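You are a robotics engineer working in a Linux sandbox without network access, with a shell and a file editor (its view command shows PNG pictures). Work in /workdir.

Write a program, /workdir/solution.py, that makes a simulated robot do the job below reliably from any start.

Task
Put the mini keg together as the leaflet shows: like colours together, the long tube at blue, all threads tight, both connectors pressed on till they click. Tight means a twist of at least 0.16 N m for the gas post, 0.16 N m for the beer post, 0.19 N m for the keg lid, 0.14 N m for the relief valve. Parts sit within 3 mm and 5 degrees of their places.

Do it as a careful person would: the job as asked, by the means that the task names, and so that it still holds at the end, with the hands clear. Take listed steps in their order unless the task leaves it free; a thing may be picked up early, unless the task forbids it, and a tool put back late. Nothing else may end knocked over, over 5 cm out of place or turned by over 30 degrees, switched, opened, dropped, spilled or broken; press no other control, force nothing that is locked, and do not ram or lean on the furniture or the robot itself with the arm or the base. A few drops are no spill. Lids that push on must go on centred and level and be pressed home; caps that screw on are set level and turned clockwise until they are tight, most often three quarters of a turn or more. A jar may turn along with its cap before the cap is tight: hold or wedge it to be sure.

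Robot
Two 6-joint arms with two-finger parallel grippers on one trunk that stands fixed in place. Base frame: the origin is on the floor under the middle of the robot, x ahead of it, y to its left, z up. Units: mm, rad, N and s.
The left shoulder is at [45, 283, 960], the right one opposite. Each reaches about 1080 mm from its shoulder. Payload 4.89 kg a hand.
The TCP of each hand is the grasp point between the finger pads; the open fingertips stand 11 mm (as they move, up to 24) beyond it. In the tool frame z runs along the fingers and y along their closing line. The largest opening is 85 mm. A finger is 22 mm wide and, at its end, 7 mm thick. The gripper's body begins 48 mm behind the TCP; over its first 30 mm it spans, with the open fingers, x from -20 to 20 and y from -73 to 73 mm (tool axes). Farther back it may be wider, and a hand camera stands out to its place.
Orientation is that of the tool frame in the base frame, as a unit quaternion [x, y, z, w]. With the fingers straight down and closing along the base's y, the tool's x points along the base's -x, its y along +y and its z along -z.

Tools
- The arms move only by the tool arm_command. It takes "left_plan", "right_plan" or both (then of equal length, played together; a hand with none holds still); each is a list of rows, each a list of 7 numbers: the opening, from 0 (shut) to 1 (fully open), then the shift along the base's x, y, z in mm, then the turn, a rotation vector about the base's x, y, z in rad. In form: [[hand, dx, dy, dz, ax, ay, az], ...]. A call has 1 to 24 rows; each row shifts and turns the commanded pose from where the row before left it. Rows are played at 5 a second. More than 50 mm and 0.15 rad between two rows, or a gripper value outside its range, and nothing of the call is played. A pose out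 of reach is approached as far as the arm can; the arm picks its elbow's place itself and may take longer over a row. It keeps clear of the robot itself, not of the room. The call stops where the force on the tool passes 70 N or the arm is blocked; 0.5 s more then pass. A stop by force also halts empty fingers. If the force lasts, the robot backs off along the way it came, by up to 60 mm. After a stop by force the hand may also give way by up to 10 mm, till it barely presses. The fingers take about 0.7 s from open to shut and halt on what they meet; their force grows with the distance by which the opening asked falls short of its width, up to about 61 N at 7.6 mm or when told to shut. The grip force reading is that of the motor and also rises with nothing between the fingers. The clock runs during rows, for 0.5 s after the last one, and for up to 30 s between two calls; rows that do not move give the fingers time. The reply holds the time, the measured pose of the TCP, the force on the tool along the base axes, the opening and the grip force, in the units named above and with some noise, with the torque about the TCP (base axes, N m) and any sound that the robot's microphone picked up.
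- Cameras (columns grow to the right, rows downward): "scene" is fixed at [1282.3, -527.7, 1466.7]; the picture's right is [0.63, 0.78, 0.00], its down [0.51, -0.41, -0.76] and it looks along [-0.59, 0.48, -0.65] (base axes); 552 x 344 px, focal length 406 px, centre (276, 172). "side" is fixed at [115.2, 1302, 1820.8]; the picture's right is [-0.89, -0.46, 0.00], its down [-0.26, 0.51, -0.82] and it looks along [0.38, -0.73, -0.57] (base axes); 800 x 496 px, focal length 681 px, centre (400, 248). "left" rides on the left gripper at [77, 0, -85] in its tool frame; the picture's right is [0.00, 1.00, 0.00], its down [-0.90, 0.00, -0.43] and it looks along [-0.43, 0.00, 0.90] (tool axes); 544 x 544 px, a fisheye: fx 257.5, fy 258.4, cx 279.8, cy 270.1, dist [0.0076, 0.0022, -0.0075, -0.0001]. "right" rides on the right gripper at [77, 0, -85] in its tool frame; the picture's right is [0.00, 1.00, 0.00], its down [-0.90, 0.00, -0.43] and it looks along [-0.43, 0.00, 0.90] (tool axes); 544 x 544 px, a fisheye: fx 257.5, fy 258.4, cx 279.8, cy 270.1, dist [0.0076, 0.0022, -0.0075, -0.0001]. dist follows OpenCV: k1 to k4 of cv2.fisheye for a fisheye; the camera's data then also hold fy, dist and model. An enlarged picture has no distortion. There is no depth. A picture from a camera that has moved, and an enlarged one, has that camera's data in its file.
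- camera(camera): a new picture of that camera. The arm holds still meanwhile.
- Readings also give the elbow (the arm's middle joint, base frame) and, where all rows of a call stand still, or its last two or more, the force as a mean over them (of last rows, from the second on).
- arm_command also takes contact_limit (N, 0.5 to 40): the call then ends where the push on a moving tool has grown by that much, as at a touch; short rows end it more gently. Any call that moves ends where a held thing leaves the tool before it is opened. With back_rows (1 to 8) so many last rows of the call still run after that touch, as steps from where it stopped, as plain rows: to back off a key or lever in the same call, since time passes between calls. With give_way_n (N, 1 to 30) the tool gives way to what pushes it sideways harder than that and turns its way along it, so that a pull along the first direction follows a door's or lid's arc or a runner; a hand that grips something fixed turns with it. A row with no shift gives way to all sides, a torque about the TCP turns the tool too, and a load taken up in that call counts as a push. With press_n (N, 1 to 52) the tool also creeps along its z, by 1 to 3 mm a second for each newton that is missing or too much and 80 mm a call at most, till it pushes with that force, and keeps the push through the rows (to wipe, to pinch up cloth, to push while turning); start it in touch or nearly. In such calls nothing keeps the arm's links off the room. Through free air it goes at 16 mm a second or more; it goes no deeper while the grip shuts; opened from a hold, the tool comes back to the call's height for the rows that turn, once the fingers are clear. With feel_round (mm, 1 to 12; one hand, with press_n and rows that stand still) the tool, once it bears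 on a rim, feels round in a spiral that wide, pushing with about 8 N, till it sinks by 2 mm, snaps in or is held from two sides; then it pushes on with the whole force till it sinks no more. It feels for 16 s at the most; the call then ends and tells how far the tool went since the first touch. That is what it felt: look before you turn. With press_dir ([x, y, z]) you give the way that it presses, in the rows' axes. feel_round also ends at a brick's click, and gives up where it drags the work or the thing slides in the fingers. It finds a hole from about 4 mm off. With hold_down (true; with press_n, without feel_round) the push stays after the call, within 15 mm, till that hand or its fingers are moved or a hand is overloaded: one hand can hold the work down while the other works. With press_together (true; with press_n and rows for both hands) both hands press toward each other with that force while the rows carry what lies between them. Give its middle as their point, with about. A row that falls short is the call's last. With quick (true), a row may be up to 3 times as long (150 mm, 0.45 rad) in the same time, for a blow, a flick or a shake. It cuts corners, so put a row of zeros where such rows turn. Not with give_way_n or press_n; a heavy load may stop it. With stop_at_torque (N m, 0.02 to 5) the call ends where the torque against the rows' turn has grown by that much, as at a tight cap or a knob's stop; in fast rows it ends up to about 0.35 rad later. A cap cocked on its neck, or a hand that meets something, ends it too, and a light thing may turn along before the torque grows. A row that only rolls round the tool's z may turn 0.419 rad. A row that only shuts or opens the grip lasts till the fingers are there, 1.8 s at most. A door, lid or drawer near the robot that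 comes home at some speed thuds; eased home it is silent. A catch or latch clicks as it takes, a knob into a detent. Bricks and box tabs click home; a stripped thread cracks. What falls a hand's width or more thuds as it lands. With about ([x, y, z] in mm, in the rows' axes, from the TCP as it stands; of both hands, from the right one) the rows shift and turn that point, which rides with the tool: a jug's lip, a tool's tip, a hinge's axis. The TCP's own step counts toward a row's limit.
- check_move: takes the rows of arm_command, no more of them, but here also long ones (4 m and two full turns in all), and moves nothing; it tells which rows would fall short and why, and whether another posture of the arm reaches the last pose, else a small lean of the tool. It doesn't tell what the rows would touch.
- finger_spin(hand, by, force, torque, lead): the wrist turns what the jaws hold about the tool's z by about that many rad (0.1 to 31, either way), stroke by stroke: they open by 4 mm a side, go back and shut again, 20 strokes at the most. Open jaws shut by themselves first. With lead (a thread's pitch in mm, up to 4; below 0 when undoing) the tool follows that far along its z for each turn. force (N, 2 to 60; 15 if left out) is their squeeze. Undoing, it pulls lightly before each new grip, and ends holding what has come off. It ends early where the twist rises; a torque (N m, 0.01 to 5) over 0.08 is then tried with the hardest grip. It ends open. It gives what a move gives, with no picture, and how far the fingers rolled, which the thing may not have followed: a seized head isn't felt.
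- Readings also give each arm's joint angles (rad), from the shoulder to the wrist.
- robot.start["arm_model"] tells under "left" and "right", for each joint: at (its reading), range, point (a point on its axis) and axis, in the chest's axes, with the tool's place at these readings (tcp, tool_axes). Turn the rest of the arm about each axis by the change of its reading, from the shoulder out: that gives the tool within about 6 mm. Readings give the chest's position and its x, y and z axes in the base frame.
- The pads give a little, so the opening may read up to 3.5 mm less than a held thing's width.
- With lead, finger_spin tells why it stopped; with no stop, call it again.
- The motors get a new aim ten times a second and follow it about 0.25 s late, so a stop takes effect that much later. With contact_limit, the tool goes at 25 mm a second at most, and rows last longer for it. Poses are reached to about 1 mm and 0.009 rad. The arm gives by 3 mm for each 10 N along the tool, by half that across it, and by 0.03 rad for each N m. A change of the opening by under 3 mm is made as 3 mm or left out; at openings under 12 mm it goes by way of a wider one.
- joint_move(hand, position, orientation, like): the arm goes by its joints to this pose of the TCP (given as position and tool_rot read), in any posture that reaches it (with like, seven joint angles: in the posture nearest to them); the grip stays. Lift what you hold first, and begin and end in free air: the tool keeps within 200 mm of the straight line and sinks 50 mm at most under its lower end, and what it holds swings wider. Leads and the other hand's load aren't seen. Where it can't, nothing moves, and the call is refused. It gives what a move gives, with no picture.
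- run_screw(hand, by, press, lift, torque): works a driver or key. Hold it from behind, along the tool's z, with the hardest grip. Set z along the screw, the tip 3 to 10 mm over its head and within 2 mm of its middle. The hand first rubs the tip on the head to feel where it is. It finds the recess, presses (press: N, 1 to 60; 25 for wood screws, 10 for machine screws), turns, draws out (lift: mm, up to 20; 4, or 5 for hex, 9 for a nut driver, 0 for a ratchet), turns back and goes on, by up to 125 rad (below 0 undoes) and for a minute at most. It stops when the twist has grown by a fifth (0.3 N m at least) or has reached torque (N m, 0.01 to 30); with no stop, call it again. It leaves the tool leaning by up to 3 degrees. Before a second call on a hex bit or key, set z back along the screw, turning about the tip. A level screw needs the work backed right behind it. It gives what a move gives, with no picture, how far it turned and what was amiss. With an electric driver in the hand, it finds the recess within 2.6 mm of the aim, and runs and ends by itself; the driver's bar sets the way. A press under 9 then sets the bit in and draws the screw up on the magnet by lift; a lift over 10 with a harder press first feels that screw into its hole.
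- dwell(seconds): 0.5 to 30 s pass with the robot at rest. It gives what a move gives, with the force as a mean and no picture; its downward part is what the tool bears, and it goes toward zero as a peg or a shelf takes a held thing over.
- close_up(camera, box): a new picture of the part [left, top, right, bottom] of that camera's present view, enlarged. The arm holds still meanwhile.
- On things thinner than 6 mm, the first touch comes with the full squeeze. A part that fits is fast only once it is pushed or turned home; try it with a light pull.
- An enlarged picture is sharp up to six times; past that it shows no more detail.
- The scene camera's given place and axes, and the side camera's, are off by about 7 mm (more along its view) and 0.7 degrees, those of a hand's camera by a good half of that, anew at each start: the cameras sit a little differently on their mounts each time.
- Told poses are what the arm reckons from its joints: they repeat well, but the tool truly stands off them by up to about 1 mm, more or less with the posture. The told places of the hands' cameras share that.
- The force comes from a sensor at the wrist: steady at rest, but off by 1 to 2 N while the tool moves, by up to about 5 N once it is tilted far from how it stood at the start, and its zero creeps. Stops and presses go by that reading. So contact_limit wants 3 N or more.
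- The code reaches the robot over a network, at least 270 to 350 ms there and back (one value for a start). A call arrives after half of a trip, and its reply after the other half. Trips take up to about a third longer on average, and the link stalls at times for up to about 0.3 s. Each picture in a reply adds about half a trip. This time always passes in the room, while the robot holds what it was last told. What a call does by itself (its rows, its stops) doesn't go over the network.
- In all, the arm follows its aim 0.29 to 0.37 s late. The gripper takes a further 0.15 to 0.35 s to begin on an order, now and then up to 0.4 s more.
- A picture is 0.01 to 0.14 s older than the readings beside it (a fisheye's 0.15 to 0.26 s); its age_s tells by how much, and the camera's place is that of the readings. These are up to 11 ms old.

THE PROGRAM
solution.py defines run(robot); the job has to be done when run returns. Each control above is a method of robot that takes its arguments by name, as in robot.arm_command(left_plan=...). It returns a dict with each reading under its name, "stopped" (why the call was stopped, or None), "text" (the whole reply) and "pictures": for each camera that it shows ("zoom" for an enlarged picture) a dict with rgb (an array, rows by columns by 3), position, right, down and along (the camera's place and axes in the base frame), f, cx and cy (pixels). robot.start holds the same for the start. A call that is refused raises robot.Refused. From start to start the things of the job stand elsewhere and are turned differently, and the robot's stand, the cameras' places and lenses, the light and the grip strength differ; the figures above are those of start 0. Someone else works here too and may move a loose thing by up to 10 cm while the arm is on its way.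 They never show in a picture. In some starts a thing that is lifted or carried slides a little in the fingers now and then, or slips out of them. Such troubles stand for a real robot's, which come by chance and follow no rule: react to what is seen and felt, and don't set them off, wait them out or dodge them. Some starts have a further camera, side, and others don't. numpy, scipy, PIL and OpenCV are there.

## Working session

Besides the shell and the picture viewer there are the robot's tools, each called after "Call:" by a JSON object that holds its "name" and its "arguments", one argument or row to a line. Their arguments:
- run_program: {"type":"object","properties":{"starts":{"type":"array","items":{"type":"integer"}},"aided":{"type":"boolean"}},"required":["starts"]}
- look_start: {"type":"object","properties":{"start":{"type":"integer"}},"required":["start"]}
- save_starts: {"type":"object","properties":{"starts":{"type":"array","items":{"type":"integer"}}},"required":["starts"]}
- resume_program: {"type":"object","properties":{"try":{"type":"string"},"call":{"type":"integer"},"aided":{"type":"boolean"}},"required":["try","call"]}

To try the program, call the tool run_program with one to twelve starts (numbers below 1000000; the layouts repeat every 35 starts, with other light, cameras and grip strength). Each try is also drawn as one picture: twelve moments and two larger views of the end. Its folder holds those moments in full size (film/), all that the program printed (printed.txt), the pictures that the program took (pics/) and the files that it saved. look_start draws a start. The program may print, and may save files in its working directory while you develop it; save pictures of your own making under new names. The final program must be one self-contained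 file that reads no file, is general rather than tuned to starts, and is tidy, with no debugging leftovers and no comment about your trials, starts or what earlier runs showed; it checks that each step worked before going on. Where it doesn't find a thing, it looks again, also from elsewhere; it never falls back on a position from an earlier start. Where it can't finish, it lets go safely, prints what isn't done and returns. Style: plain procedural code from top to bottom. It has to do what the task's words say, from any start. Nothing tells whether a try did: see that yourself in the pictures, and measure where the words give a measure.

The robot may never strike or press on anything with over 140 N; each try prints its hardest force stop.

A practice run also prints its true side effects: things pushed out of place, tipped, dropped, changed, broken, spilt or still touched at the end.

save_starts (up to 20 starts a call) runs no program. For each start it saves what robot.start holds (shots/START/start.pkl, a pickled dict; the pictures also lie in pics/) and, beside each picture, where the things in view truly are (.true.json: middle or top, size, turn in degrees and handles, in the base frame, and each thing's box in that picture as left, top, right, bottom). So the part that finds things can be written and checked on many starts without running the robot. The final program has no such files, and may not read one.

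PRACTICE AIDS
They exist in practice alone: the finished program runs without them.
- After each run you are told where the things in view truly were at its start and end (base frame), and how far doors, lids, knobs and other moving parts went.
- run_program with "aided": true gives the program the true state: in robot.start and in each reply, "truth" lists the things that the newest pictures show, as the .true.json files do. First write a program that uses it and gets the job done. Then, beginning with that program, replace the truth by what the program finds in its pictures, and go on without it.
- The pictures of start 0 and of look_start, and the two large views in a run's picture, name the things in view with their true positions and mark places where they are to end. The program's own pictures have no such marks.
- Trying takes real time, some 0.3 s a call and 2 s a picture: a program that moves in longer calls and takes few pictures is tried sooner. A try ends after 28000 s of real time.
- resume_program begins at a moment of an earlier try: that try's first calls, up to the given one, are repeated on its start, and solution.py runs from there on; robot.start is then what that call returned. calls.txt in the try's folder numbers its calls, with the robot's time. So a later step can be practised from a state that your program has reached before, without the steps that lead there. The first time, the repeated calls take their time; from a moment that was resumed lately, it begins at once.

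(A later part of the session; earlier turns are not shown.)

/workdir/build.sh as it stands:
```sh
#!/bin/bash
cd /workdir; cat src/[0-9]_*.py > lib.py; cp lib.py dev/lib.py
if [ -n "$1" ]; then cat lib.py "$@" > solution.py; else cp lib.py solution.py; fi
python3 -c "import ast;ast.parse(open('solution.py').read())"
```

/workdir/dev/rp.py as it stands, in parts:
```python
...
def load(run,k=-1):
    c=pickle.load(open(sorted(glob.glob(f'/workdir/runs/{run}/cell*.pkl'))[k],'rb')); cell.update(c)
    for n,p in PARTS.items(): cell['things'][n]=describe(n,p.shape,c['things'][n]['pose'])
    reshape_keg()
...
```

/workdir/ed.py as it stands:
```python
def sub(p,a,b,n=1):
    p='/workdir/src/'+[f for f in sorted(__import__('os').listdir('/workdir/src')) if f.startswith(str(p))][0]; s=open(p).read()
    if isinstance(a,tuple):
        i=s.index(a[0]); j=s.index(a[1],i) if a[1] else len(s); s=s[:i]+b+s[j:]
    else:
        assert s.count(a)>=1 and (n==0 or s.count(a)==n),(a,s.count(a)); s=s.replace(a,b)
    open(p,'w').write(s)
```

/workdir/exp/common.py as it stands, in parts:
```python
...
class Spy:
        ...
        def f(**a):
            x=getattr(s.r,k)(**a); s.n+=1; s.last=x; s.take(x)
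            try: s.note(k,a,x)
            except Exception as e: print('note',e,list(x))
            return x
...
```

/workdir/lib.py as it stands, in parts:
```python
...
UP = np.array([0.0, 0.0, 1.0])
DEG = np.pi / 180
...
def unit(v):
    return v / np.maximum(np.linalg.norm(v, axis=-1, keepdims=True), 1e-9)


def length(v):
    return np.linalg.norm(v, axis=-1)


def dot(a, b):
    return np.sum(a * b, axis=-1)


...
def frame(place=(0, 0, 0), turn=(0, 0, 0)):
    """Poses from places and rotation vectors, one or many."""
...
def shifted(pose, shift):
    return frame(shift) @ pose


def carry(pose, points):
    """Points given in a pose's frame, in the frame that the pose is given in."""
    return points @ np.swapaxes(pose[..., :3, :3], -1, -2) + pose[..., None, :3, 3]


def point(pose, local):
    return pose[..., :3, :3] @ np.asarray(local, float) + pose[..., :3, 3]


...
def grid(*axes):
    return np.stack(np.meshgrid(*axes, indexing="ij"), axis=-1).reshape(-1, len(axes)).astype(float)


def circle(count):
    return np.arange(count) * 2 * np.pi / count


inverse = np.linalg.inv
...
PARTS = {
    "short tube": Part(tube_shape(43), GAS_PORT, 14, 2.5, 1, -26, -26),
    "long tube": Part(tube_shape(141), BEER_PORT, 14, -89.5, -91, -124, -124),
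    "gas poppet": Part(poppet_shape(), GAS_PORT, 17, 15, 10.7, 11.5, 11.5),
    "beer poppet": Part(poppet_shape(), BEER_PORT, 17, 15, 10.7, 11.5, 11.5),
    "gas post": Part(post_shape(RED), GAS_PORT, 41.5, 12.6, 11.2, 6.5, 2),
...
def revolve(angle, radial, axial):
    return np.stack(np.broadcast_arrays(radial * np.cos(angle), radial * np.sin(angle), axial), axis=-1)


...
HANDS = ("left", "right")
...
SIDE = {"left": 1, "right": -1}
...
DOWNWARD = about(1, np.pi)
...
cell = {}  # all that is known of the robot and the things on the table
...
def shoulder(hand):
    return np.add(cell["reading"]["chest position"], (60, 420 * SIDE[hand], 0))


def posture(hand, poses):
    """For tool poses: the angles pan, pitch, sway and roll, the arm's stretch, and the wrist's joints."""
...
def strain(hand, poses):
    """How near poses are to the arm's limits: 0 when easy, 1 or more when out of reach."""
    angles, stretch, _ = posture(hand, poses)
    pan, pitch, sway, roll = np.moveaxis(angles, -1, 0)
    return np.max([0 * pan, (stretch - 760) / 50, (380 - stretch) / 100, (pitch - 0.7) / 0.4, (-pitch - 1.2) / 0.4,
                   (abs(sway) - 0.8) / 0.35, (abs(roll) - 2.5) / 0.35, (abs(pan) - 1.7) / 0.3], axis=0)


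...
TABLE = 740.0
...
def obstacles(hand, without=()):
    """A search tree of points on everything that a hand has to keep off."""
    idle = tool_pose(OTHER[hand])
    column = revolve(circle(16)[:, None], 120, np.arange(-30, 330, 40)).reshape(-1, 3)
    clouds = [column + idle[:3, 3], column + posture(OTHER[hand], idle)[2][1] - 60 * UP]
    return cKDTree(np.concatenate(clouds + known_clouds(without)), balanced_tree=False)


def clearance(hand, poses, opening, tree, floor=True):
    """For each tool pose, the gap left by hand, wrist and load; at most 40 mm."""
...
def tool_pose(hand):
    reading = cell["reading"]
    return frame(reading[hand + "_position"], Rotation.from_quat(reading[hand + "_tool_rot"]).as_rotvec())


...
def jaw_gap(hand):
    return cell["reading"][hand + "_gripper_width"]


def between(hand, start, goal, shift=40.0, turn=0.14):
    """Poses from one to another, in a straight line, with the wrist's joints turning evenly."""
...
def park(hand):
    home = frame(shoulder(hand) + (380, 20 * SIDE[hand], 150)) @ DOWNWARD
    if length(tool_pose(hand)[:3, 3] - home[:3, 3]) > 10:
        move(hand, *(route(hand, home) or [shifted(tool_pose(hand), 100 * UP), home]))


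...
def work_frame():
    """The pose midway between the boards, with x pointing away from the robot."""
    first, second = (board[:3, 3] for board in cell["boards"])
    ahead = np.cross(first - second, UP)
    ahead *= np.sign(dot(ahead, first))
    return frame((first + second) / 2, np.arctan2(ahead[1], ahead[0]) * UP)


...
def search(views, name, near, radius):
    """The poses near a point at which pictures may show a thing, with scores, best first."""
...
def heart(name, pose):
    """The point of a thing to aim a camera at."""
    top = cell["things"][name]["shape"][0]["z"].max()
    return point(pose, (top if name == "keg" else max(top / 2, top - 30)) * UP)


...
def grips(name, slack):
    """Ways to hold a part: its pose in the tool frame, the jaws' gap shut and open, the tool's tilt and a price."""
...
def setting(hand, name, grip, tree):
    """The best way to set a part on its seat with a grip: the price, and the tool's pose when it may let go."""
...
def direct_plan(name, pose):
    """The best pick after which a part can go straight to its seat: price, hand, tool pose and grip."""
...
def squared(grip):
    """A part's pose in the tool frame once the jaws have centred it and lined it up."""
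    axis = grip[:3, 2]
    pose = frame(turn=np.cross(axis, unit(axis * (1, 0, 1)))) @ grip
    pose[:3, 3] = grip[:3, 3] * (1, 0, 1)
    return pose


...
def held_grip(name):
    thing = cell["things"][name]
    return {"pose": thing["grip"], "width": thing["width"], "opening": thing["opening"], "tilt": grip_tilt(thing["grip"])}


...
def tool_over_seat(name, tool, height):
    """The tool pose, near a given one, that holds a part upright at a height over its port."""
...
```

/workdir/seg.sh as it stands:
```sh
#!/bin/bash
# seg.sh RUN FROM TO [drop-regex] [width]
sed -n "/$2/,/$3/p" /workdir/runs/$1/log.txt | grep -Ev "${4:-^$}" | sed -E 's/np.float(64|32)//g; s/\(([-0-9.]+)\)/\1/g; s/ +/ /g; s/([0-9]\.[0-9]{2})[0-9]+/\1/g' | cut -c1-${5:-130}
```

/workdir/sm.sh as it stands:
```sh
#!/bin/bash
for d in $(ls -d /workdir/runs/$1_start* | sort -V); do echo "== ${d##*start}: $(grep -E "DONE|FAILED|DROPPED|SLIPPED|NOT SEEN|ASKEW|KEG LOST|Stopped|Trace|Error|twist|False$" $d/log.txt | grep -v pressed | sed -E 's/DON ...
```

```bash
cd /workdir; for s in 114 118 122; do echo == $s; grep -n -E "left the tool|leaves|heard: .*(thud|thump)" runs/037_start$s/calls.log | cut -c1-330; done; ./seg.sh 037_start114 "^lid" XXX "inspect" | head -20;  ./seg.sh 037_start118 "^beer connector" XXX "inspect" | head -20;  ./seg.sh 037_start122 "^gas post" XXX "inspect" | head -20
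```

```text
== 114
172:172 366.5 arm_c l x24 o0.4 [ 29.3 -285.6 120.7] [ 1.31 0.66 -2.06] -> p[779.6 231.7 943.4] f[0.3 0.2 -1.7] t[0.13 -0.11 -0.05] w0.0 j-0.24 heard: thud | stopped in row 14 (left hand): the held thing left the tool; the commanded pose is now the measured one
239:239 509.0 arm_c r x24 o0.4 [ 73. 332.5 165. ] [ 1.59 1.01 -0.97] -> p[770.4 -251.3 991.4] f[0.8 -1.8 1.1] t[0.18 0.11 0.13] w0.0 j0.54 heard: thud | stopped in row 13 (right hand): the held thing left the tool; the commanded pose is now the measured one
257:257 547.0 arm_c {contact_limit: 5} r x7 o0.4 [ 0. 0. -26.] [0. 0. 0.] -> p[775.3 -308.3 787.4] f[-0.1 -0.9 -0.7] t[0.12 -0.01 -0.01] w0.0 j-0.03 stopped in row 6 (right hand): the held thing left the tool; the commanded pose is now the measured one
435:435 1061.4 arm_c l x18 o48.8 [ 100. -228.1 124. ] [-0.15 0.16 -0.24] -> p[679.3 195.1 965.3] f[-0.5 -0.4 -1.3] t[0.09 -0.1 -0.01] w48.4 j0.08 heard: thud thud | stopped in row 7 (left hand): the held thing left the tool; the commanded pose is now the measured one
== 118
562:562 1442.1 arm_c l x8 o22.0 [ 0. 0. 50.] [0. 0. 0.] -> p[645.5 370.1 829.2] f[-0.4 -0.3 0.2] t[0.12 -0.02 0.07] w21.4 j-0.62 stopped in row 6 (left hand): the held thing left the tool; the commanded pose is now the measured one
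621:621 1570.4 arm_c r x24 o22.0 [ 1.5 215. 140. ] [-0.52 0.21 -2.14] -> p[694.4 -351.5 968.7] f[0.9 -1.9 -1.4] t[0.27 0.19 -0.18] w19.5 j-2.60 heard: thud thud | stopped in row 6 (right hand): the held thing left the tool; the commanded pose is now the measured one
622:622 1573.0 arm_c r x8 o22.0 [-13.2 4.4 -98.4] [-0.3 -0.74 0.1 ] -> p[681.7 -347.1 870.3] f[-0.22 -0.69 -0.48] t[-0.01 -0.1 -0.03] w22.4 j-2.54 heard: thud
== 122
226:226 503.1 arm_c l x24 o18.4 [ 70.7 -261.4 111.4] [0.86 0.42 2.86] -> p[687.9 191.1 905.7] f[0.8 0.8 0.4] t[-0.11 0.07 -0.02] w18.2 j-0.33 heard: thud thud | stopped in row 19 (left hand): the held thing left the tool; the commanded pose is now the measured one
lid 421 1030.6
 plan left 0 57.8 0.7 True
 still there lid 0.31 1.0 [-0. -0.38 -2.33]
 gripped lid 58.4 [-0.8, -0.6, -0.7] [ 0.6 -0.24 0.39]
 SLIPPED
 in hand lid 0.25 0.36 [-0.16 -0.34 3.37] [0.85 0. 0.01] 0.0
 setting 0.5 0.40
 SET FAILED
 SET FAILED
 DROPPED
lid 435 1061.4
Stopped: the lid cannot be found. Not done: lid, valve, gas connector, beer connector.
beer connector 607 1535.8
 plan right 70 31 0.6 True
 still there beer connector 0.35 1.0 [-0.71 0.2 -0.91]
 gripped beer connector 30.7 [0.9, -1.3, -0.3] [ 0.04 -0.15 0.01]
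 in hand beer connector 0.34 0.36 [0.48 0.12 0.76] [ 0.02 2.88 -0.66] 2.5
 setting 1.5 67.36
 SET FAILED
 SET FAILED
 DROPPED
beer connector 621 1570.4
Stopped: the beer connector cannot be found. Not done: beer connector.
gas post 212 464.4
 plan left 45 27.4 0.6 True
 still there gas post 0.46 1.0 [ 0.57 0.13 -0.15]
 gripped gas post 25.3 [-0.1, 2.2, 0.4] [ 0.33 -0.14 0.36]
 in hand gas post 0.34 0.34 [0.26 0.21 0.17] [ 0.24 -0.03 0.24] 0.1
 setting 1.2 44.86
 SET FAILED
 DROPPED
 on seat gas poppet 0.34 [ 0.12 0.38 -0.24] 0.41 [-0.09 0.07 12. ] 0.9 -0.0
gas post 230 509.6
Stopped: the gas post cannot be found. Not done: gas post, beer post, lid, valve, gas connector, beer connector.
```

```bash
cd /workdir; cat exp/stress.py; cat > dev/d1.py <<'E'
import re,glob,sys,numpy as np
rows=[]
for r in sorted(glob.glob('/workdir/runs/0[2-9]*_start*')):
    try: L=open(r+'/log.txt').read().splitlines(); C=open(r+'/calls.log').read().splitlines()
    except OSError: continue
    if int(r.split('/')[-1][:3])<int(sys.argv[1]): continue
    heads=[(i,m[1],int(m[2])) for i,l in enumerate(L) if (m:=re.match(r'([a-z ]+) (\d+) [\d.]+$',l))]
    for c in C:
        if 'left the tool' not in c: continue
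        n=int(c.split()[0]); p=np.array(re.search(r'-> p\[([^\]]*)\]',c)[1].split(),float)
        h=[x for x in heads if x[2]<n]
        if not h: continue
        name=h[-1][1]; nxt=[x for x in heads if x[2]>=n and x[1]==name]; q=None
        if nxt:
            for l in L[nxt[0][0]+1:]:
                if l.startswith('  inspect '+name): q=np.array(re.findall(r'\[([^\]]*)\]',l)[-1].split(),float)
                if l.startswith(('  plan','Stopped')) or not l.startswith(' '): break
        rows.append((name.split()[-1],p[2]-740,r.split('/')[-1].replace('_start','/'),name,p,q))
for k,h,r,name,p,q in sorted(rows,key=lambda x:x[:2]):
    print(r,name,'h%.0f'%h,p[:2].round(),'LOST' if q is None else '%s %.0f'%((q-p)[:2].round(),np.hypot(*(q-p)[:2])))
print(len(rows))
E
python3 dev/d1.py 23
```

```text
# deliberate drops, to test the recovery
import random
real_play=play; PLAN={}
def play(hand,steps,**o):
    if not PLAN:
        R=random.Random(str(cell['robot'].start['left_position'])+str(cell['lens']['left']['rgb'][200:203,200].tolist()))
        for n in PARTS: PLAN[n]=R.choice([R.randint(2,8),R.randint(9,24),R.randint(15,36)]) if R.random()<{'long tube':.75,'lid':.6}.get(n,.12 if 'post' in n else .35) else None
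        print('STRESS',PLAN)
    n=cell['held']; steps=list(steps)
    if n and PLAN[n] is not None and np.any(steps):
        if o: PLAN[n]=None
        elif PLAN[n]<=len(steps):
            real_play(hand,steps[:PLAN[n]]); PLAN[n]=None; w=cell['opening'][hand]
            print('  FORCED DROPPED',n,tool_pose(hand)[:3,3].round())
            set_jaws(hand,jaw_gap(hand)+16); set_jaws(hand,w); cell['aim'][hand]=tool_pose(hand)
            return 'the held thing left the tool'
        else: PLAN[n]-=len(steps)
    return real_play(hand,steps,**o)
023/8 gas connector h77 [688. 363.] [-4. 14.] 15
032/46 gas connector h84 [724. 384.] [-13.  -4.] 13
036/101 gas connector h85 [792. -85.] [3. 9.] 9
037/118 gas connector h89 [646. 370.] [ 4. 20.] 20
031/29 gas connector h91 [796. 254.] [-10.   2.] 10
036/101 beer connector h212 [ 787. -165.] [-12.  10.] 16
037/118 beer connector h229 [ 694. -352.] LOST
032/31 lid h84 [ 949. -224.] [3. 3.] 4
033/74 lid h86 [729. 268.] [-1. -1.] 2
023/9 lid h138 [630. 199.] [-13.  -3.] 14
037/114 lid h225 [679. 195.] [-200.  -65.] 210
037/114 beer poppet h47 [ 775. -308.] [-1. -0.] 1
024/17 gas poppet h52 [797. 372.] [-2.  1.] 2
024/17 gas poppet h64 [859. 268.] [11. -0.] 11
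023/8 gas poppet h80 [746. 334.] [-4. -3.] 5
024/17 gas poppet h147 [815. 256.] [55. 13.] 56
031/29 beer poppet h184 [ 632. -140.] [ 15. -12.] 19
037/114 gas poppet h203 [780. 232.] [ 0. 53.] 53
037/114 beer poppet h251 [ 770. -251.] [-0. -2.] 2
036/109 gas post h75 [885. 430.] [-24. -12.] 27
032/46 beer post h76 [ 846. -199.] [17.  7.] 18
031/24 beer post h81 [ 820. -417.] [26.  6.] 27
032/52 gas post h83 [634. 392.] LOST
036/108 gas post h83 [927. 305.] [-11.  -1.] 11
036/107 beer post h88 [ 808. -283.] [-2. -3.] 3
036/107 beer post h90 [ 806. -284.] [ 28. -18.] 33
024/17 gas post h130 [659. 278.] [-41. 138.] 144
033/79 beer post h142 [ 671. -332.] [ 22. -20.] 29
032/31 gas post h154 [ 821. -314.] [-12.  18.] 22
036/101 gas post h158 [ 804. -326.] [-38.  27.] 46
032/50 beer post h162 [753. -88.] LOST
037/122 gas post h166 [688. 191.] LOST
024/17 beer post h192 [801. -56.] LOST
023/8 beer post h216 [684. -60.] [47.  2.] 47
037/115 gas post h221 [864. 152.] [-116.  -55.] 129
033/76 long tube h94 [ 652. -240.] [-106.  313.] 331
033/75 short tube h96 [894. 350.] [ 6. 40.] 41
034/84 long tube h160 [ 752. -256.] [-23.   0.] 23
032/56 short tube h164 [820. 220.] [-25. -25.] 35
037/115 short tube h172 [834. 179.] [65. 93.] 114
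032/58 long tube h182 [ 436. -794.] [357. 243.] 432
032/50 short tube h217 [717.  49.] [24.  1.] 24
033/83 long tube h290 [647.  -2.] [-126. -381.] 402
036/105 valve h191 [662. -70.] [ 35. -80.] 87
44
```

```bash
cd /workdir; python3 - <<'E'
from ed import sub
sub(3,('def route(hand, goal):','def park('),'''def high_ways(hand, start, goal):
    """Corner poses of ways that rise, cross and sink again, the lowest first."""
    heights = np.arange(min(start[2, 3], goal[2, 3]) + 40, TABLE + 480, 25 if cell["held"] else 50)
    detours = sorted(itertools.product(heights, (0, 60, 150)), key=lambda way: way[0] + 2 * way[1] * bool(cell["held"]))
    return [[shifted(end, max(height - end[2, 3], 0) * UP + pull * unit((shoulder(hand) - end[:3, 3]) * (1, 1, 0)))
             for end in (start, goal) if pull or height > end[2, 3]] + [goal] for height, pull in detours]


def low_ways(hand, start, goal, opening, tree):
    """Corner poses of ways between the table and the keg's top that change height only beside the keg.

    Those come first that keep a load lowest and farthest from the table's edge before the robot.
    """
    ends = np.array([start[2, 3], goal[2, 3]])
    turns = between(hand, start, goal)
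    turns = turns[np.array([(0, 0), (0, 1), (0, 2), (1, 2), (2, 2)]) * (len(turns) - 1) // 2]
    ring = carry(cell["things"]["keg"]["pose"], revolve(*grid(circle(16), (130, 155, 190, 240)).T, 0))
    ways = []
    for spot, pair, rise in itertools.product(ring, turns, (0, 30, 60)):
        column = pair.copy()
        column[:, :2, 3], column[:, 2, 3] = spot[:2], np.maximum(ends + 10, ends.min() + rise)
        ways.append([start, *column, goal])
    ways = np.array(ways)
    ways = ways[strain(hand, ways[:, 1:3]).max(axis=1) < 1]
    places = carry(inverse(work_frame()), ways[..., :3, 3])
    rows = np.maximum(length(np.diff(places, axis=1)) / 32, length(np.diff(posture(hand, ways)[0], axis=1)) / 0.14)
    x, _, z = np.moveaxis(np.linspace(places[:, :-1], places[:, 1:], 5), -1, 0)
    for way in ways[np.argsort(dot(rows, np.mean(z ** 2 * np.exp(-x / 100), axis=0)))[:200]]:
        if clearance(hand, shifted(way[1:3], -20 * UP), opening, tree).min() > 22:
            yield list(way[1:])


def route(hand, goal):
    """Corner poses of a free way to a goal, or None. A narrow way is taken only where there is no roomy one."""
    start, tree = tool_pose(hand), obstacles(hand)
    opening = max(jaw_gap(hand), cell["opening"][hand])
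    margins = clearance(hand, np.stack([start, goal]), opening, tree) - 2
    if margins[1] < -1.7:
        return None
    climbs = cell["held"] and abs(goal[2, 3] - start[2, 3]) > 70
    preferred = ((22, corners) for corners in (low_ways(hand, start, goal, opening, tree) if climbs else ()))
    for room, corners in itertools.chain(preferred, itertools.product((22, 9), [[goal]] + high_ways(hand, start, goal))):
        poses = np.concatenate([between(hand, a, b, 15, 0.12) for a, b in zip([start] + corners, corners)])
        if strain(hand, poses).max() > max(1.05, strain(hand, start) + 0.01):
            continue
        gone = np.cumsum(np.append(0, length(np.diff(point(poses, (80, 0, 0)), axis=0))))
        needed = np.minimum(np.minimum(margins[0] + room * gone / 150, margins[1] + room * (gone[-1] - gone) / 150), room)
        if np.all(clearance(hand, poses, opening, tree) >= needed):
            return corners
    return None


''')
E
./build.sh exp/common.py
cat > dev/w1.py <<'E'
import sys,pickle,glob,time
import lib
from lib import *
np.set_printoptions(precision=0,suppress=True)
def put(hand,P,w):
    cell['reading'].update({hand+'_position':P[:3,3].tolist(),hand+'_tool_rot':Rotation.from_matrix(P[:3,:3]).as_quat().tolist(),hand+'_gripper_width':w}); cell['opening'][hand]=w
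def risk(hand,start,corners,grip,name):
    if corners is None: return np.nan,0
    P=np.concatenate([between(hand,a,b,32) for a,b in zip([start]+corners,corners)])
    c=carry(inverse(work_frame()),heart(name,P@grip))
    return np.exp(-(c[:,0]+195)/(0.5*(c[:,2]-14)+10)).sum(),len(P)
real=lib.low_ways; tot=[]
for r in sys.argv[1:]:
    F=sorted(glob.glob('/workdir/runs/%s/cell*.pkl'%r)); C=[pickle.load(open(f,'rb')) for f in F]; out=[]
    for name in PARTS:
        cs=[c for c in C if name not in c['fitted'] and c['things'][name]['pose'] is not None]
        if not cs: continue
        cell.clear(); cell.update(pickle.loads(pickle.dumps(cs[-1]))); cell['reading']={'chest position':[0,0,960]}
        for h in HANDS: put(h,frame(shoulder(h)+(380,20*SIDE[h],150))@DOWNWARD,85)
        th=cell['things'][name]; th['grips']=grips(name,10)
        price,hand,tool,grip=direct_plan(name,th['pose'])
        if price==np.inf: continue
        th.update(grip=squared(inverse(tool)@th['pose']),width=grip['width'],opening=grip['opening'],pose=None); cell.update(held=name,holder=hand)
        start=shifted(tool,50*UP); put(hand,start,grip['width'])
        p,t=setting(hand,name,held_grip(name),obstacles(hand))
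        goal=shifted(tool_over_seat(name,t,PARTS[name].mouth+25),np.copysign(22,dot(t[:3,1],start[:3,3]-t[:3,3]))*t[:3,1])
        lib.low_ways=lambda *a:(); old=risk(hand,start,route(hand,goal),th['grip'],name)
        lib.low_ways=real; t0=time.time(); cn=route(hand,goal); dt=time.time()-t0; new=risk(hand,start,cn,th['grip'],name)
        out.append('%s %.1f>%.1f(%d>%d,%.0fs)'%(name[0]+name.split()[-1][:3],old[0],new[0],old[1],new[1],dt))
        if th['kind'] not in('tube','poppet'): tot.append((*old,*new))
    print(r[-3:],' '.join(out),flush=True)
print(np.nanmean(tot,axis=0).round(2).tolist())
E
export OMP_NUM_THREADS=1 OPENBLAS_NUM_THREADS=1; cd dev; timeout 550 python3 w1.py 037_start11{2,3,4,5,8} & timeout 550 python3 w1.py 037_start1{19,20,21,22,23}; wait
```

```text
112 stub 0.3>0.4(13>19,0s) ltub 9.2>4.1(41>56,0s) gpop 0.7>0.6(17>26,0s) gpos 3.3>2.2(14>25,0s) bpos 4.3>2.4(19>24,0s) llid 3.8>3.8(19>19,4s) vval 1.4>1.6(14>19,0s) gcon 10.1>2.3(29>31,1s) bcon 22.2>12.9(45>50,2s)
119 stub 4.4>2.5(38>45,0s) ltub 1.2>1.3(11>20,0s) gpop 1.2>1.3(12>16,0s) bpop 1.4>0.5(40>47,0s) gpos 3.5>2.1(17>28,0s) bpos 2.1>1.1(15>25,0s) llid 3.4>0.7(14>20,0s) vval 8.5>4.3(26>25,3s) gcon 17.1>2.3(35>40,1s) bcon 3.9>1.5(15>23,0s)
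120 stub 4.6>1.0(42>50,0s) ltub 4.5>2.6(37>47,0s) gpop 13.5>3.5(33>38,0s) gpos 8.3>3.3(23>29,0s) bpos 6.3>1.5(25>31,0s) llid 1.3>1.2(13>16,0s) vval 5.4>2.8(20>28,0s)
113 stub 3.5>1.0(41>47,0s) ltub 5.1>2.3(42>55,0s) bpop 5.3>7.3(23>26,1s) gpos 3.6>0.9(30>37,0s) bpos 0.7>1.0(15>30,0s) llid 1.4>1.1(12>15,0s) vval 6.9>4.2(22>22,2s) gcon 21.7>21.7(35>35,2s) bcon 12.3>12.3(37>37,2s)
121 stub 0.4>0.4(13>20,0s) ltub 4.4>1.8(23>26,0s) gpop 0.6>0.5(15>24,0s) bpop 2.8>1.8(15>17,2s) gpos 9.6>1.2(21>25,0s) bpos 9.1>9.1(27>27,1s) llid 3.5>3.5(18>18,5s) gcon 6.8>0.6(27>27,0s) bcon 6.9>6.9(27>27,5s)
114 stub 0.9>0.3(36>42,0s) ltub 5.3>1.9(41>52,0s) gpop 3.3>0.6(33>41,0s) gpos 1.6>0.6(24>24,0s) bpos 7.1>3.6(36>47,1s) llid 3.3>3.2(13>16,5s) vval 0.7>1.0(14>15,0s) gcon 6.8>1.1(26>30,0s) bcon 5.3>4.0(34>41,2s)
122 stub 2.5>1.6(38>47,0s) ltub 1.1>1.6(9>16,0s) gpop 1.1>0.7(20>30,0s) bpop 2.0>1.0(17>26,0s) gpos 8.1>3.6(28>35,1s) bpos 0.7>1.0(13>19,0s) llid 1.3>0.6(13>15,0s) gcon 5.9>2.6(28>37,0s) bcon 3.7>1.1(23>29,1s)
115 stub 0.6>0.6(17>20,0s) ltub 3.4>1.3(21>22,0s) gpop 2.1>0.4(20>28,0s) bpop 1.7>0.7(25>31,0s) gpos 2.2>1.0(38>47,0s) bpos 2.7>2.7(25>25,2s) llid 5.7>5.7(19>19,5s) vval 0.9>0.8(11>16,0s) gcon 3.1>0.5(27>28,0s) bcon 8.9>8.9(27>27,3s)
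123 stub 3.1>0.7(42>49,0s) ltub 4.1>2.2(37>48,0s) gpop 2.4>1.0(22>25,0s) gpos 3.0>1.8(20>29,0s) bpos 3.5>1.0(24>21,0s) llid 5.9>3.2(16>18,4s) vval 2.5>2.5(11>17,1s) gcon 7.1>3.2(31>31,1s) bcon 9.1>1.3(27>29,0s)
[5.64, 21.42, 2.46, 25.73]
118 stub 0.3>0.5(10>17,0s) ltub 4.3>2.7(20>27,0s) bpop 2.8>3.7(20>28,0s) gpos 2.1>1.3(21>29,0s) bpos 1.9>2.9(18>20,0s) llid 3.2>3.2(19>19,4s) vval 1.7>1.5(11>20,0s) gcon 7.9>1.8(25>25,0s) bcon 16.7>11.5(44>47,3s)
[5.79, 24.1, 4.06, 27.97]
```

```bash
cd /workdir; cat > dev/w2.py <<'E'
import sys
src=open('w1.py').read()
src=src.replace("        out.append(","""        if new==old:
            tree=obstacles(hand); op=grip['width']; m=clearance(hand,np.stack([start,goal]),op,tree)-2; K=cell['things']['keg']['pose'][:3,3]
            W=list(real(hand,start,goal,op,tree)); print(name,hand,'start',start[:3,3]-K,'goal',goal[:3,3]-K,'m',m,len(W),posture(hand,start)[0]/DEG,posture(hand,goal)[0]/DEG)
            for cn in W[::max(len(W)//4,1)]:
                P=np.concatenate([between(hand,a,b,15,.12) for a,b in zip([start]+cn,cn)]); g=clearance(hand,P,op,tree)
                print('   ',cn[0][:3,3]-K,round(strain(hand,P).max(),2),g[::3])
        out.append(""")
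exec(src)
E
export OMP_NUM_THREADS=1 OPENBLAS_NUM_THREADS=1; cd dev; timeout 550 python3 w2.py 037_start113 037_start121 037_start115 | cut -c1-170 | grep -v '>'
```

```text
gas connector left start [-100.  306.   89.] goal [-26. -46. 223.] m [38. 17.] 28 [ -9.   2.  46. -74.] [-34. -57.  51. 153.]
    [  15. -154.  119.] 0.48 [ 40.  40.  40.  16.   3. -16. -25. -22. -10.  -8.  10.  29.  37.  40.
  40.  34.  22.]
    [ -55. -182.  119.] 0.66 [40. 40. 40. 26. 20.  8. -5. -8. -5.  1. 31. 40. 40. 40. 40. 40. 40. 26.]
    [ -55. -182.  119.] 0.66 [ 40.  40.  40.  10.  -8. -17. -15.  -5.  -5.  -3.  19.  40.  40.  40.
  40.  40.  40.  40.  40.  34.  21.]
    [-121. -147.  149.] 0.72 [40. 40. 40. 40. 40. 40. 14.  0.  3. 23. 40. 40. 40. 40. 40. 40. 28.]
beer connector right start [ -66. -321.   92.] goal [ 32.  -0. 224.] m [38. 15.] 16 [  9. -36. -22.  50.] [  34.  -37.  -44. -137.]
    [ 115. -211.  122.] 0.48 [40. 40. 40. 40. 40. 37. 40. 40. 40. 40. 40. 40. 40. 35. 29. 17. 17.]
    [ 115. -211.  152.] 0.48 [40. 40. 40. 40. 40. 33. 40. 40. 40. 40. 40. 40. 40. 40. 40. 40. 40. 40.
 35. 29. 17. 17.]
    [  26. -239.  102.] 0.48 [40. 40. 40. 40. 40. 40. 40. 40. 40. 40. 40. 40. 40. 27. 19. 13. 17.]
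    [  26. -239.  122.] 0.48 [40. 40. 40. 40. 40. 40. 40. 40. 40. 40. 40. 40. 40. 27. 19. 13. 17.]
beer post right start [-122. -258.   85.] goal [-13.  43. 222.] m [38. 21.] 8 [  3. -46. -16.  -4.] [  34.  -59.  -48. -156.]
    [ 181. -158.  145.] 0.63 [40. 40. 40. 40. 40. 34. 40. 40. 40. 40. 40. 40. 40. 40. 40. 38. 24. 10.
 34.]
    [ 106. -215.  115.] 0.63 [40. 40. 40. 40. 40. 40. 40. 40. 40. 40. 40. 40. 40. 40. 36. 19. 34.]
    [ 77. 227. 145.] 0.71 [ 40.  40.  40.  40.   9.  -9. -17. -17. -16.  -9.   2.  12.  32.  40.
  40.  40.  40.  40.  31.  24.]
    [-10. 155. 115.] 0.63 [40. 40. 40. 40. 13. -7. -8. -6. -4. 13. 40. 40. 40. 40. 40. 27.]
lid left start [ 35. 200.  86.] goal [-14.   7. 205.] m [38. 12.] 72 [-11.   1.   1.  -6.] [-26.  -0.  -0.   4.]
    [103. 116. 146.] 0.87 [40. 32. 30. 36. 40. 40. 40.  3.  1. 14.]
    [ 63. 179. 146.] -0.0 [40. 40. 40. 40. 40. 40.  6.  1.  3.]
    [-11. 190. 146.] -0.0 [40. 40. 40. 40. 40. 40. 30.  0.  1.]
    [-14. 240. 116.] -0.0 [40. 40. 40. 40. 40. 40. 40. 40.  9.  0. 14.]
beer connector right start [ -28. -319.   92.] goal [-14.  46. 224.] m [38. 15.] 72 [ -14.   40.   16. -139.] [  34.  -35.  -45. -135.]
    [ 178. -161.  102.] 0.96 [40. 40. 40. 40. 40. 40. 40. 40. 40. 40. 40. 40. 33. 20.  1. 12. 17.]
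    [ 103. -217.  152.] 0.71 [40. 40. 40. 40. 40. 40. 40. 40. 40. 40. 40. 30. 19. -0. 15. 17.]
    [  10. -190.  152.] 0.09 [40. 40. 40. 40. 40. 40. 40. 40. 40. 40. 11. 14. 18.]
    [-67. 140. 122.] 0.2 [ 40.  40.  40.  40.  -2. -10. -20.  -9.  -6.  -3.  12.  32.  40.  40.
  40.  39.  20.]
beer post right start [ -40. -265.   89.] goal [ -3.  40. 225.] m [38. 21.] 28 [ -5. -22.  17. -36.] [  35.  -47.  -47. -145.]
    [170. -85.  99.] 0.1 [40. 37. 37. 40. 40. 29. 31. 32. 33. 37. 40. 40. 40. 28. 18. 25. 23.]
    [189. -14. 149.] 0.7 [40. 40. 40. 40. 32. 21.  8. 27. 28. 40. 40. 40. 40. 40. 40. 34. 34. 29.]
    [ 157. -182.  149.] 0.94 [40. 40. 40. 40. 40. 40. 40. 40. 40. 40. 40. 40. 39. 30. 17. 33.]
    [ 124. -144.   99.] 0.82 [40. 39. 40. 40. 40. 40. 40. 40. 40. 40. 40. 40. 40. 40. 40. 37. 25. 17.
 28.]
lid left start [-122.  293.   85.] goal [-18.  12. 205.] m [38. 10.] 74 [ -4. -10.  10.  -1.] [-21.  -0.  -0.   3.]
    [144. 124. 115.] 0.96 [40. 40. 40. 40. 40. 27. 26. 30. 31. 40. 40. 40. 39.  0.  1. 12.]
    [108. 214. 115.] 0.41 [40. 40. 40. 40. 40. 40. 40. 40. 40. 40. 40. 36.  0.  1. 12.]
    [ 14. 189. 115.] -0.0 [40. 40. 40. 40. 40. 40. 40. 40. 40. 19.  0.  4.]
    [ 18. 239. 145.] -0.0 [40. 40. 40. 40. 40. 40. 40. 40. 40. 23.  1.  4.]
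    [-59. 181. 145.] -0.0 [40. 40. 40. 40. 40. 40. 40. 40. 24. 10.]
beer connector right start [-119. -228.   91.] goal [  3.  33. 226.] m [33. 15.] 55 [ -2. -47.  17. -16.] [11.  5. 45. 82.]
    [ 101. -118.  101.] 0.79 [35. 40. 40. 40. 26. 20. 27. 39. 40. 40. 40. 22.  4. 15. 23.]
    [  59. -181.  101.] 0.21 [35. 40. 40. 40. 40. 40. 40. 40. 40. 40. 40. 15.  1. 19.]
    [ 156. -182.  151.] 0.21 [35. 40. 40. 40. 40. 40. 40. 40. 40. 40. 40. 40. 36.  6. -2. 27. 17.]
    [  59. -181.  151.] 0.21 [35. 40. 40. 40. 40. 40. 40. 40. 40. 40. 40. 38.  7. 10. 23.]
    [  74. -228.  121.] 0.21 [35. 37. 40. 40. 40. 40. 40. 40. 40. 40. 40. 38.  8.  4. 18.]
[6.25, 24.59, 4.84, 27.18]
```

```bash
cd /workdir; python3 - <<'E'
from ed import sub
sub(3,('def low_ways(','def route('),'''def low_ways(hand, low, high, opening, tree):
    """Poses, ends included, of ways that cross low over the table, climb beside the keg and pass over its top.

    Those come first that keep the load lowest, and farthest from the table's edge before the robot.
    """
    keg, load = cell["things"]["keg"], cell["things"][cell["held"]]
    headroom = carry(high @ load["grip"], load["cloud"])[:, 2].min() - TABLE - keg["cloud"][:, 2].max()
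    over = shifted(high, max(25 - headroom, 5) * UP)
    turns = between(hand, low, high)
    ring = carry(keg["pose"], revolve(*grid(circle(16), (130, 155, 190, 240, 300)).T, 0))
    ways = []
    for spot, turn, rise in itertools.product(ring, turns[[0, len(turns) // 2, -1]], (10, 35, 60)):
        foot, head = turn.copy(), over.copy()
        foot[:3, 3], head[:2, 3] = (*spot[:2], low[2, 3] + rise), spot[:2]
        ways.append([low, foot, head, over, high])
    ways = np.array(ways)
    places = np.linspace(ways[:, :-1, :3, 3], ways[:, 1:, :3, 3], 5)
    x, _, z = np.moveaxis(carry(inverse(work_frame()), places), -1, 0)
    rows = np.maximum(length(places[-1] - places[0]) / 32, length(np.diff(posture(hand, ways)[0], axis=1)) / 0.14)
    prices = dot(rows, np.mean(z ** 2 * np.exp(-x / 100), axis=0))
    past_keg = length((places[2:, :, 0] - keg["pose"][:3, 3])[..., :2]).min(axis=0) > 120
    usable = past_keg & (strain(hand, ways[:, 1:3]).max(axis=1) < 1)
    for way in ways[usable][prices[usable].argsort()]:
        if clearance(hand, shifted(way[1:3], -20 * UP), opening, tree).min() > 22:
            yield way


''')
sub(3,('''    climbs = cell["held"]''','''    for room, corners in'''),'''    climb, preferred = goal[2, 3] - start[2, 3], ()
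    if cell["held"] and abs(climb) > 70:
        order = 1 if climb > 0 else -1
        ways = low_ways(hand, *(start, goal)[::order], opening, tree)
        preferred = ((22, list(way[::order][1:])) for way in itertools.islice(ways, 100))
''')
E
./build.sh exp/common.py
export OMP_NUM_THREADS=1 OPENBLAS_NUM_THREADS=1; cd dev; timeout 550 python3 w1.py 037_start11{2,3,4,5,8} & timeout 550 python3 w1.py 037_start1{19,20,21,22,23}; wait
```

```text
112 stub 0.3>0.5(13>21,0s) ltub 9.2>5.2(41>58,0s) gpop 0.7>0.8(17>28,0s) gpos 3.3>2.7(14>27,0s) bpos 4.3>3.4(19>26,0s) llid 3.8>2.6(19>18,0s) vval 1.4>2.4(14>22,0s) gcon 10.1>2.6(29>33,1s) bcon 22.2>5.0(45>51,0s)
119 stub 4.4>3.1(38>47,0s) ltub 1.2>1.7(11>22,0s) gpop 1.2>1.6(12>21,0s) bpop 1.4>0.8(40>55,0s) gpos 3.5>4.1(17>31,0s) bpos 2.1>1.5(15>27,0s) llid 3.4>1.7(14>19,0s) vval 8.5>1.9(26>29,0s) gcon 17.1>2.9(35>56,0s) bcon 3.9>1.9(15>27,0s)
113 stub 3.5>1.4(41>49,0s) ltub 5.1>2.8(42>57,0s) bpop 5.3>3.7(23>25,0s) gpos 3.6>1.3(30>39,0s) bpos 0.7>1.4(15>32,0s) llid 1.4>1.8(12>17,0s) vval 6.9>2.7(22>26,0s) gcon 21.7>15.0(35>41,0s) bcon 12.3>2.3(37>40,0s)
120 stub 4.6>1.5(42>52,0s) ltub 4.5>3.1(37>49,0s) gpop 13.5>4.5(33>40,0s) gpos 8.3>6.0(23>34,0s) bpos 6.3>2.0(25>33,0s) llid 1.3>2.2(13>16,0s) vval 5.4>2.6(20>30,0s)
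114 stub 0.9>0.4(36>44,0s) ltub 5.3>2.4(41>54,0s) gpop 3.3>0.8(33>43,0s) gpos 1.6>0.8(24>26,0s) bpos 7.1>4.0(36>49,0s) llid 3.3>1.6(13>23,0s) vval 0.7>1.2(14>18,0s) gcon 6.8>1.4(26>32,0s) bcon 5.3>4.4(34>43,0s)
121 stub 0.4>0.6(13>22,0s) ltub 4.4>2.4(23>28,0s) gpop 0.6>0.7(15>27,0s) bpop 2.8>1.5(15>24,0s) gpos 9.6>1.5(21>27,0s) bpos 9.1>9.2(27>31,0s) llid 3.5>2.1(18>18,0s) gcon 6.8>0.9(27>29,0s) bcon 6.9>3.8(27>28,1s)
122 stub 2.5>2.0(38>48,0s) ltub 1.1>2.1(9>18,0s) gpop 1.1>1.1(20>32,0s) bpop 2.0>2.0(17>29,0s) gpos 8.1>4.6(28>40,0s) bpos 0.7>0.7(13>13,0s) llid 1.3>0.9(13>17,0s) gcon 5.9>3.1(28>38,0s) bcon 3.7>1.5(23>31,1s)
115 stub 0.6>0.7(17>22,0s) ltub 3.4>1.7(21>24,0s) gpop 2.1>0.5(20>29,0s) bpop 1.7>1.0(25>40,0s) gpos 2.2>1.2(38>49,0s) bpos 2.7>1.3(25>41,0s) llid 5.7>1.7(19>24,0s) vval 0.9>1.3(11>19,0s) gcon 3.1>0.7(27>30,0s) bcon 8.9>3.5(27>28,2s)
123 stub 3.1>1.0(42>50,0s) ltub 4.1>2.9(37>50,0s) gpop 2.4>1.0(22>26,0s) gpos 3.0>2.3(20>31,0s) bpos 3.5>1.4(24>23,0s) llid 5.9>2.4(16>25,0s) vval 2.5>2.4(11>18,0s) gcon 7.1>4.7(31>39,2s) bcon 9.1>1.9(27>29,0s)
[5.64, 21.42, 2.7, 28.42]
118 stub 0.3>0.9(10>18,0s) ltub 4.3>3.4(20>27,0s) bpop 2.8>5.1(20>31,0s) gpos 2.1>2.4(21>29,0s) bpos 1.9>1.9(18>18,0s) llid 3.2>1.5(19>19,0s) vval 1.7>1.8(11>21,0s) gcon 7.9>2.2(25>27,0s) bcon 16.7>3.0(44>47,0s)
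[5.79, 24.1, 2.63, 30.5]
```

```bash
cd /workdir; python3 - <<'E'
from ed import sub
sub(3,'''    turns = between(hand, low, high)
''','''    straight = between(hand, low, high)
    straight = straight[np.linspace(0, len(straight) - 1, 5).astype(int)]
''')
sub(3,'''    ways = []
    for spot, turn, rise in itertools.product(ring, turns[[0, len(turns) // 2, -1]], (10, 35, 60)):''','''    ways = [straight]
    for spot, turn, rise in itertools.product(ring, straight[[0, 2, 3, 4]], (10, 35, 60, 90)):''')
sub(3,'''        if clearance(hand, shifted(way[1:3], -20 * UP), opening, tree).min() > 22:
            yield way''','''        if clearance(hand, shifted(way[1:3], np.outer((-20, 0), UP)), opening, tree).min() > 22:
            yield way''')
E
./build.sh exp/common.py
export OMP_NUM_THREADS=1 OPENBLAS_NUM_THREADS=1; cd dev; timeout 550 python3 w1.py 037_start11{2,3,4,5,8} 032_start58 & timeout 550 python3 w1.py 037_start1{19,20,21,22,23} 036_start101; wait
```

```text
112 stub 0.3>0.5(13>21,0s) ltub 9.2>5.2(41>58,0s) gpop 0.7>0.8(17>24,0s) gpos 3.3>2.4(14>23,0s) bpos 4.3>3.2(19>27,0s) llid 3.8>2.6(19>18,0s) vval 1.4>1.7(14>18,0s) gcon 10.1>2.0(29>31,1s) bcon 22.2>5.0(45>51,0s)
119 stub 4.4>3.1(38>47,0s) ltub 1.2>1.7(11>22,0s) gpop 1.2>1.6(12>19,0s) bpop 1.4>0.8(40>50,0s) gpos 3.5>4.1(17>20,0s) bpos 2.1>1.5(15>27,0s) llid 3.4>1.7(14>19,0s) vval 8.5>1.9(26>29,0s) gcon 17.1>2.9(35>56,1s) bcon 3.9>1.9(15>26,0s)
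113 stub 3.5>1.3(41>49,0s) ltub 5.1>2.8(42>57,0s) bpop 5.3>0.9(23>23,0s) gpos 3.6>1.3(30>39,0s) bpos 0.7>0.7(15>18,0s) llid 1.4>1.8(12>17,0s) vval 6.9>3.0(22>24,0s) gcon 21.7>15.0(35>41,1s) bcon 12.3>2.1(37>51,0s)
120 stub 4.6>1.5(42>52,0s) ltub 4.5>3.1(37>45,0s) gpop 13.5>4.5(33>40,0s) gpos 8.3>5.6(23>29,0s) bpos 6.3>2.0(25>33,0s) llid 1.3>2.2(13>16,0s) vval 5.4>2.5(20>27,0s)
114 stub 0.9>0.5(36>40,0s) ltub 5.3>2.4(41>54,0s) gpop 3.3>0.7(33>38,0s) gpos 1.6>0.8(24>25,0s) bpos 7.1>2.6(36>44,1s) llid 3.3>1.6(13>23,0s) vval 0.7>1.3(14>18,0s) gcon 6.8>1.3(26>28,0s) bcon 5.3>4.0(34>43,0s)
121 stub 0.4>0.6(13>22,0s) ltub 4.4>2.2(23>29,0s) gpop 0.6>0.7(15>24,0s) bpop 2.8>1.5(15>24,0s) gpos 9.6>1.5(21>27,0s) bpos 9.1>9.6(27>33,0s) llid 3.5>2.1(18>18,0s) gcon 6.8>0.9(27>29,0s) bcon 6.9>2.0(27>29,0s)
122 stub 2.5>2.0(38>48,0s) ltub 1.1>2.1(9>17,0s) gpop 1.1>1.1(20>27,0s) bpop 2.0>1.9(17>25,0s) gpos 8.1>4.2(28>37,0s) bpos 0.7>0.8(13>22,0s) llid 1.3>0.9(13>17,0s) gcon 5.9>3.1(28>38,0s) bcon 3.7>1.5(23>28,1s)
115 stub 0.6>0.5(17>23,0s) ltub 3.4>1.7(21>26,0s) gpop 2.1>0.5(20>25,0s) bpop 1.7>1.0(25>34,0s) gpos 2.2>1.1(38>44,0s) bpos 2.7>1.3(25>34,0s) llid 5.7>1.7(19>24,0s) vval 0.9>1.3(11>19,0s) gcon 3.1>0.7(27>28,0s) bcon 8.9>3.3(27>28,4s)
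123 stub 3.1>1.0(42>50,0s) ltub 4.1>2.9(37>50,0s) gpop 2.4>1.0(22>23,0s) gpos 3.0>2.3(20>27,0s) bpos 3.5>1.3(24>24,0s) llid 5.9>2.4(16>25,0s) vval 2.5>2.4(11>18,1s) gcon 7.1>2.4(31>48,1s) bcon 9.1>1.9(27>28,0s)
118 stub 0.3>0.4(10>15,0s) ltub 4.3>3.4(20>27,0s) bpop 2.8>3.9(20>28,0s) gpos 2.1>2.4(21>25,0s) bpos 1.9>1.9(18>18,0s) llid 3.2>1.5(19>19,0s) vval 1.7>1.8(11>21,0s) gcon 7.9>2.1(25>27,0s) bcon 16.7>3.0(44>47,0s)
101 stub 1.6>0.7(21>24,0s) ltub 1.5>1.6(17>24,0s) gpop 3.0>0.6(27>30,0s) bpop 1.6>0.6(13>21,0s) gpos 3.2>3.2(49>49,0s) bpos 0.4>0.4(14>17,0s) llid 1.0>0.7(19>28,0s) vval 5.3>1.1(20>22,0s) gcon 12.3>12.3(34>34,5s)
[5.44, 22.35, 2.7, 28.39]Traceback (most recent call last):
  File "/workdir/dev/w1.py", line 21, in <module>
    price,hand,tool,grip=direct_plan(name,th['pose'])
                         ~~~~~~~~~~~^^^^^^^^^^^^^^^^^
  File "/workdir/dev/lib.py", line 1402, in direct_plan
    tree = obstacles(hand, [name])
  File "/workdir/dev/lib.py", line 531, in obstacles
    return cKDTree(np.concatenate(clouds + known_clouds(without)), balanced_tree=False)
                                           ~~~~~~~~~~~~^^^^^^^^^
  File "/workdir/dev/lib.py", line 520, in known_clouds
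    pose = thing["last seen"] if thing["pose"] is None else thing["pose"]
           ~~~~~^^^^^^^^^^^^^
KeyError: 'last seen'
```

```bash
cd /workdir; export OMP_NUM_THREADS=1 OPENBLAS_NUM_THREADS=1; ./build.sh exp/common.py; timeout 500 python3 dev/fake.py 024_start23/cell0085.pkl 2>&1 | tail -3 | cut -c1-150; cp solution.py dev/sol_038.py
```

```text
  on seat beer connector 0.35 [0. 0. 0.] 0.35 [-0.  0. 24.] 0.2 -0.0
The keg is put together.
sim time 679.7000000000018
```

```bash
cd /workdir; cmp solution.py dev/sol_038.py; ls runs | tail -2; ./sm.sh 037 | cut -c1-260
```

```text
037_start122
037_start123
== 112: +stub;+ltub;stage;+gpop;+bpop;t0.31 15;+gpos;t0.3 19;+bpos;t0.33 10;+l;t0.31 30;+v;+gcon;+bcon;
== 113: +stub;+ltub;stage;stage;+gpop;+bpop;t0.28 5;+gpos;t0.29 1;+bpos;t0.33 16;+l;t0.24 8;+v;+gcon;+bcon;
== 114: +stub;+ltub; SET FAILED; SET FAILED; DROPPED;stage; SET FAILED; SET FAILED; DROPPED;stage;+gpop;+bpop;t0.28 10;+gpos;t0.28 10;+bpos; SLIPPED; SET FAILED; SET FAILED; DROPPED;Stopped: the lid cannot be found. Not done: lid, valve, gas connector, beer co
== 115:  SET FAILED; SET FAILED; DROPPED; SET FAILED;+stub;+ltub;+gpop;+bpop; SET FAILED; DROPPED;t0.29 10;+gpos;t0.29 16;+bpos; SLIPPED;t0.37 18;+l;t0.25 12;+v;+gcon;+bcon;
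== 116: +stub;+ltub;stage;stage;+gpop;+bpop;t0.28 15;+gpos;t0.28 6;+bpos;t0.47 24;+l;t0.24 16;+v;+gcon;+bcon;
== 117: +stub;+ltub;+gpop;+bpop;t0.3 12;+gpos;t0.28 5;+bpos;t0.34 10;+l;t0.26 18;+v;+gcon;+bcon;
== 118: +stub;+ltub;stage; TAKE FAILED;+gpop;+bpop;t0.28 17;+gpos;t0.31 21;+bpos;t0.33 9;+l;t0.25 15;+v; TAKE FAILED; DROPPED;+gcon; SET FAILED; SET FAILED; DROPPED;Stopped: the beer connector cannot be found. Not done: beer connector.;
== 119: +stub;+ltub;stage;+gpop;+bpop;t0.29 41;+gpos;t0.28 10;+bpos; SLIPPED;t0.34 15;+l;t0.32 23;+v;+gcon;+bcon;
== 120: +stub;+ltub;stage;+gpop;+bpop;t0.36 48;+gpos;t0.29 9;+bpos;t0.33 8;+l;t0.26 15;+v;stage;+gcon;stage;+bcon;
== 121: stage;+stub;+ltub;+gpop;+bpop; TAKE FAILED;t0.28 7;+gpos;t0.5 6;+bpos;t0.34 16;+l;stage;t0.24 13;+v;+gcon;+bcon;
== 122: +stub;+ltub;+gpop;+bpop; SET FAILED; DROPPED;Stopped: the gas post cannot be found. Not done: gas post, beer post, lid, valve, gas connector, beer connector.;
== 123: +stub;+ltub;+gpop;+bpop;t0.28 31;+gpos;t0.28 12;+bpos;t0.33 11;+l;t0.3 15;+v;+gcon;+bcon;
```

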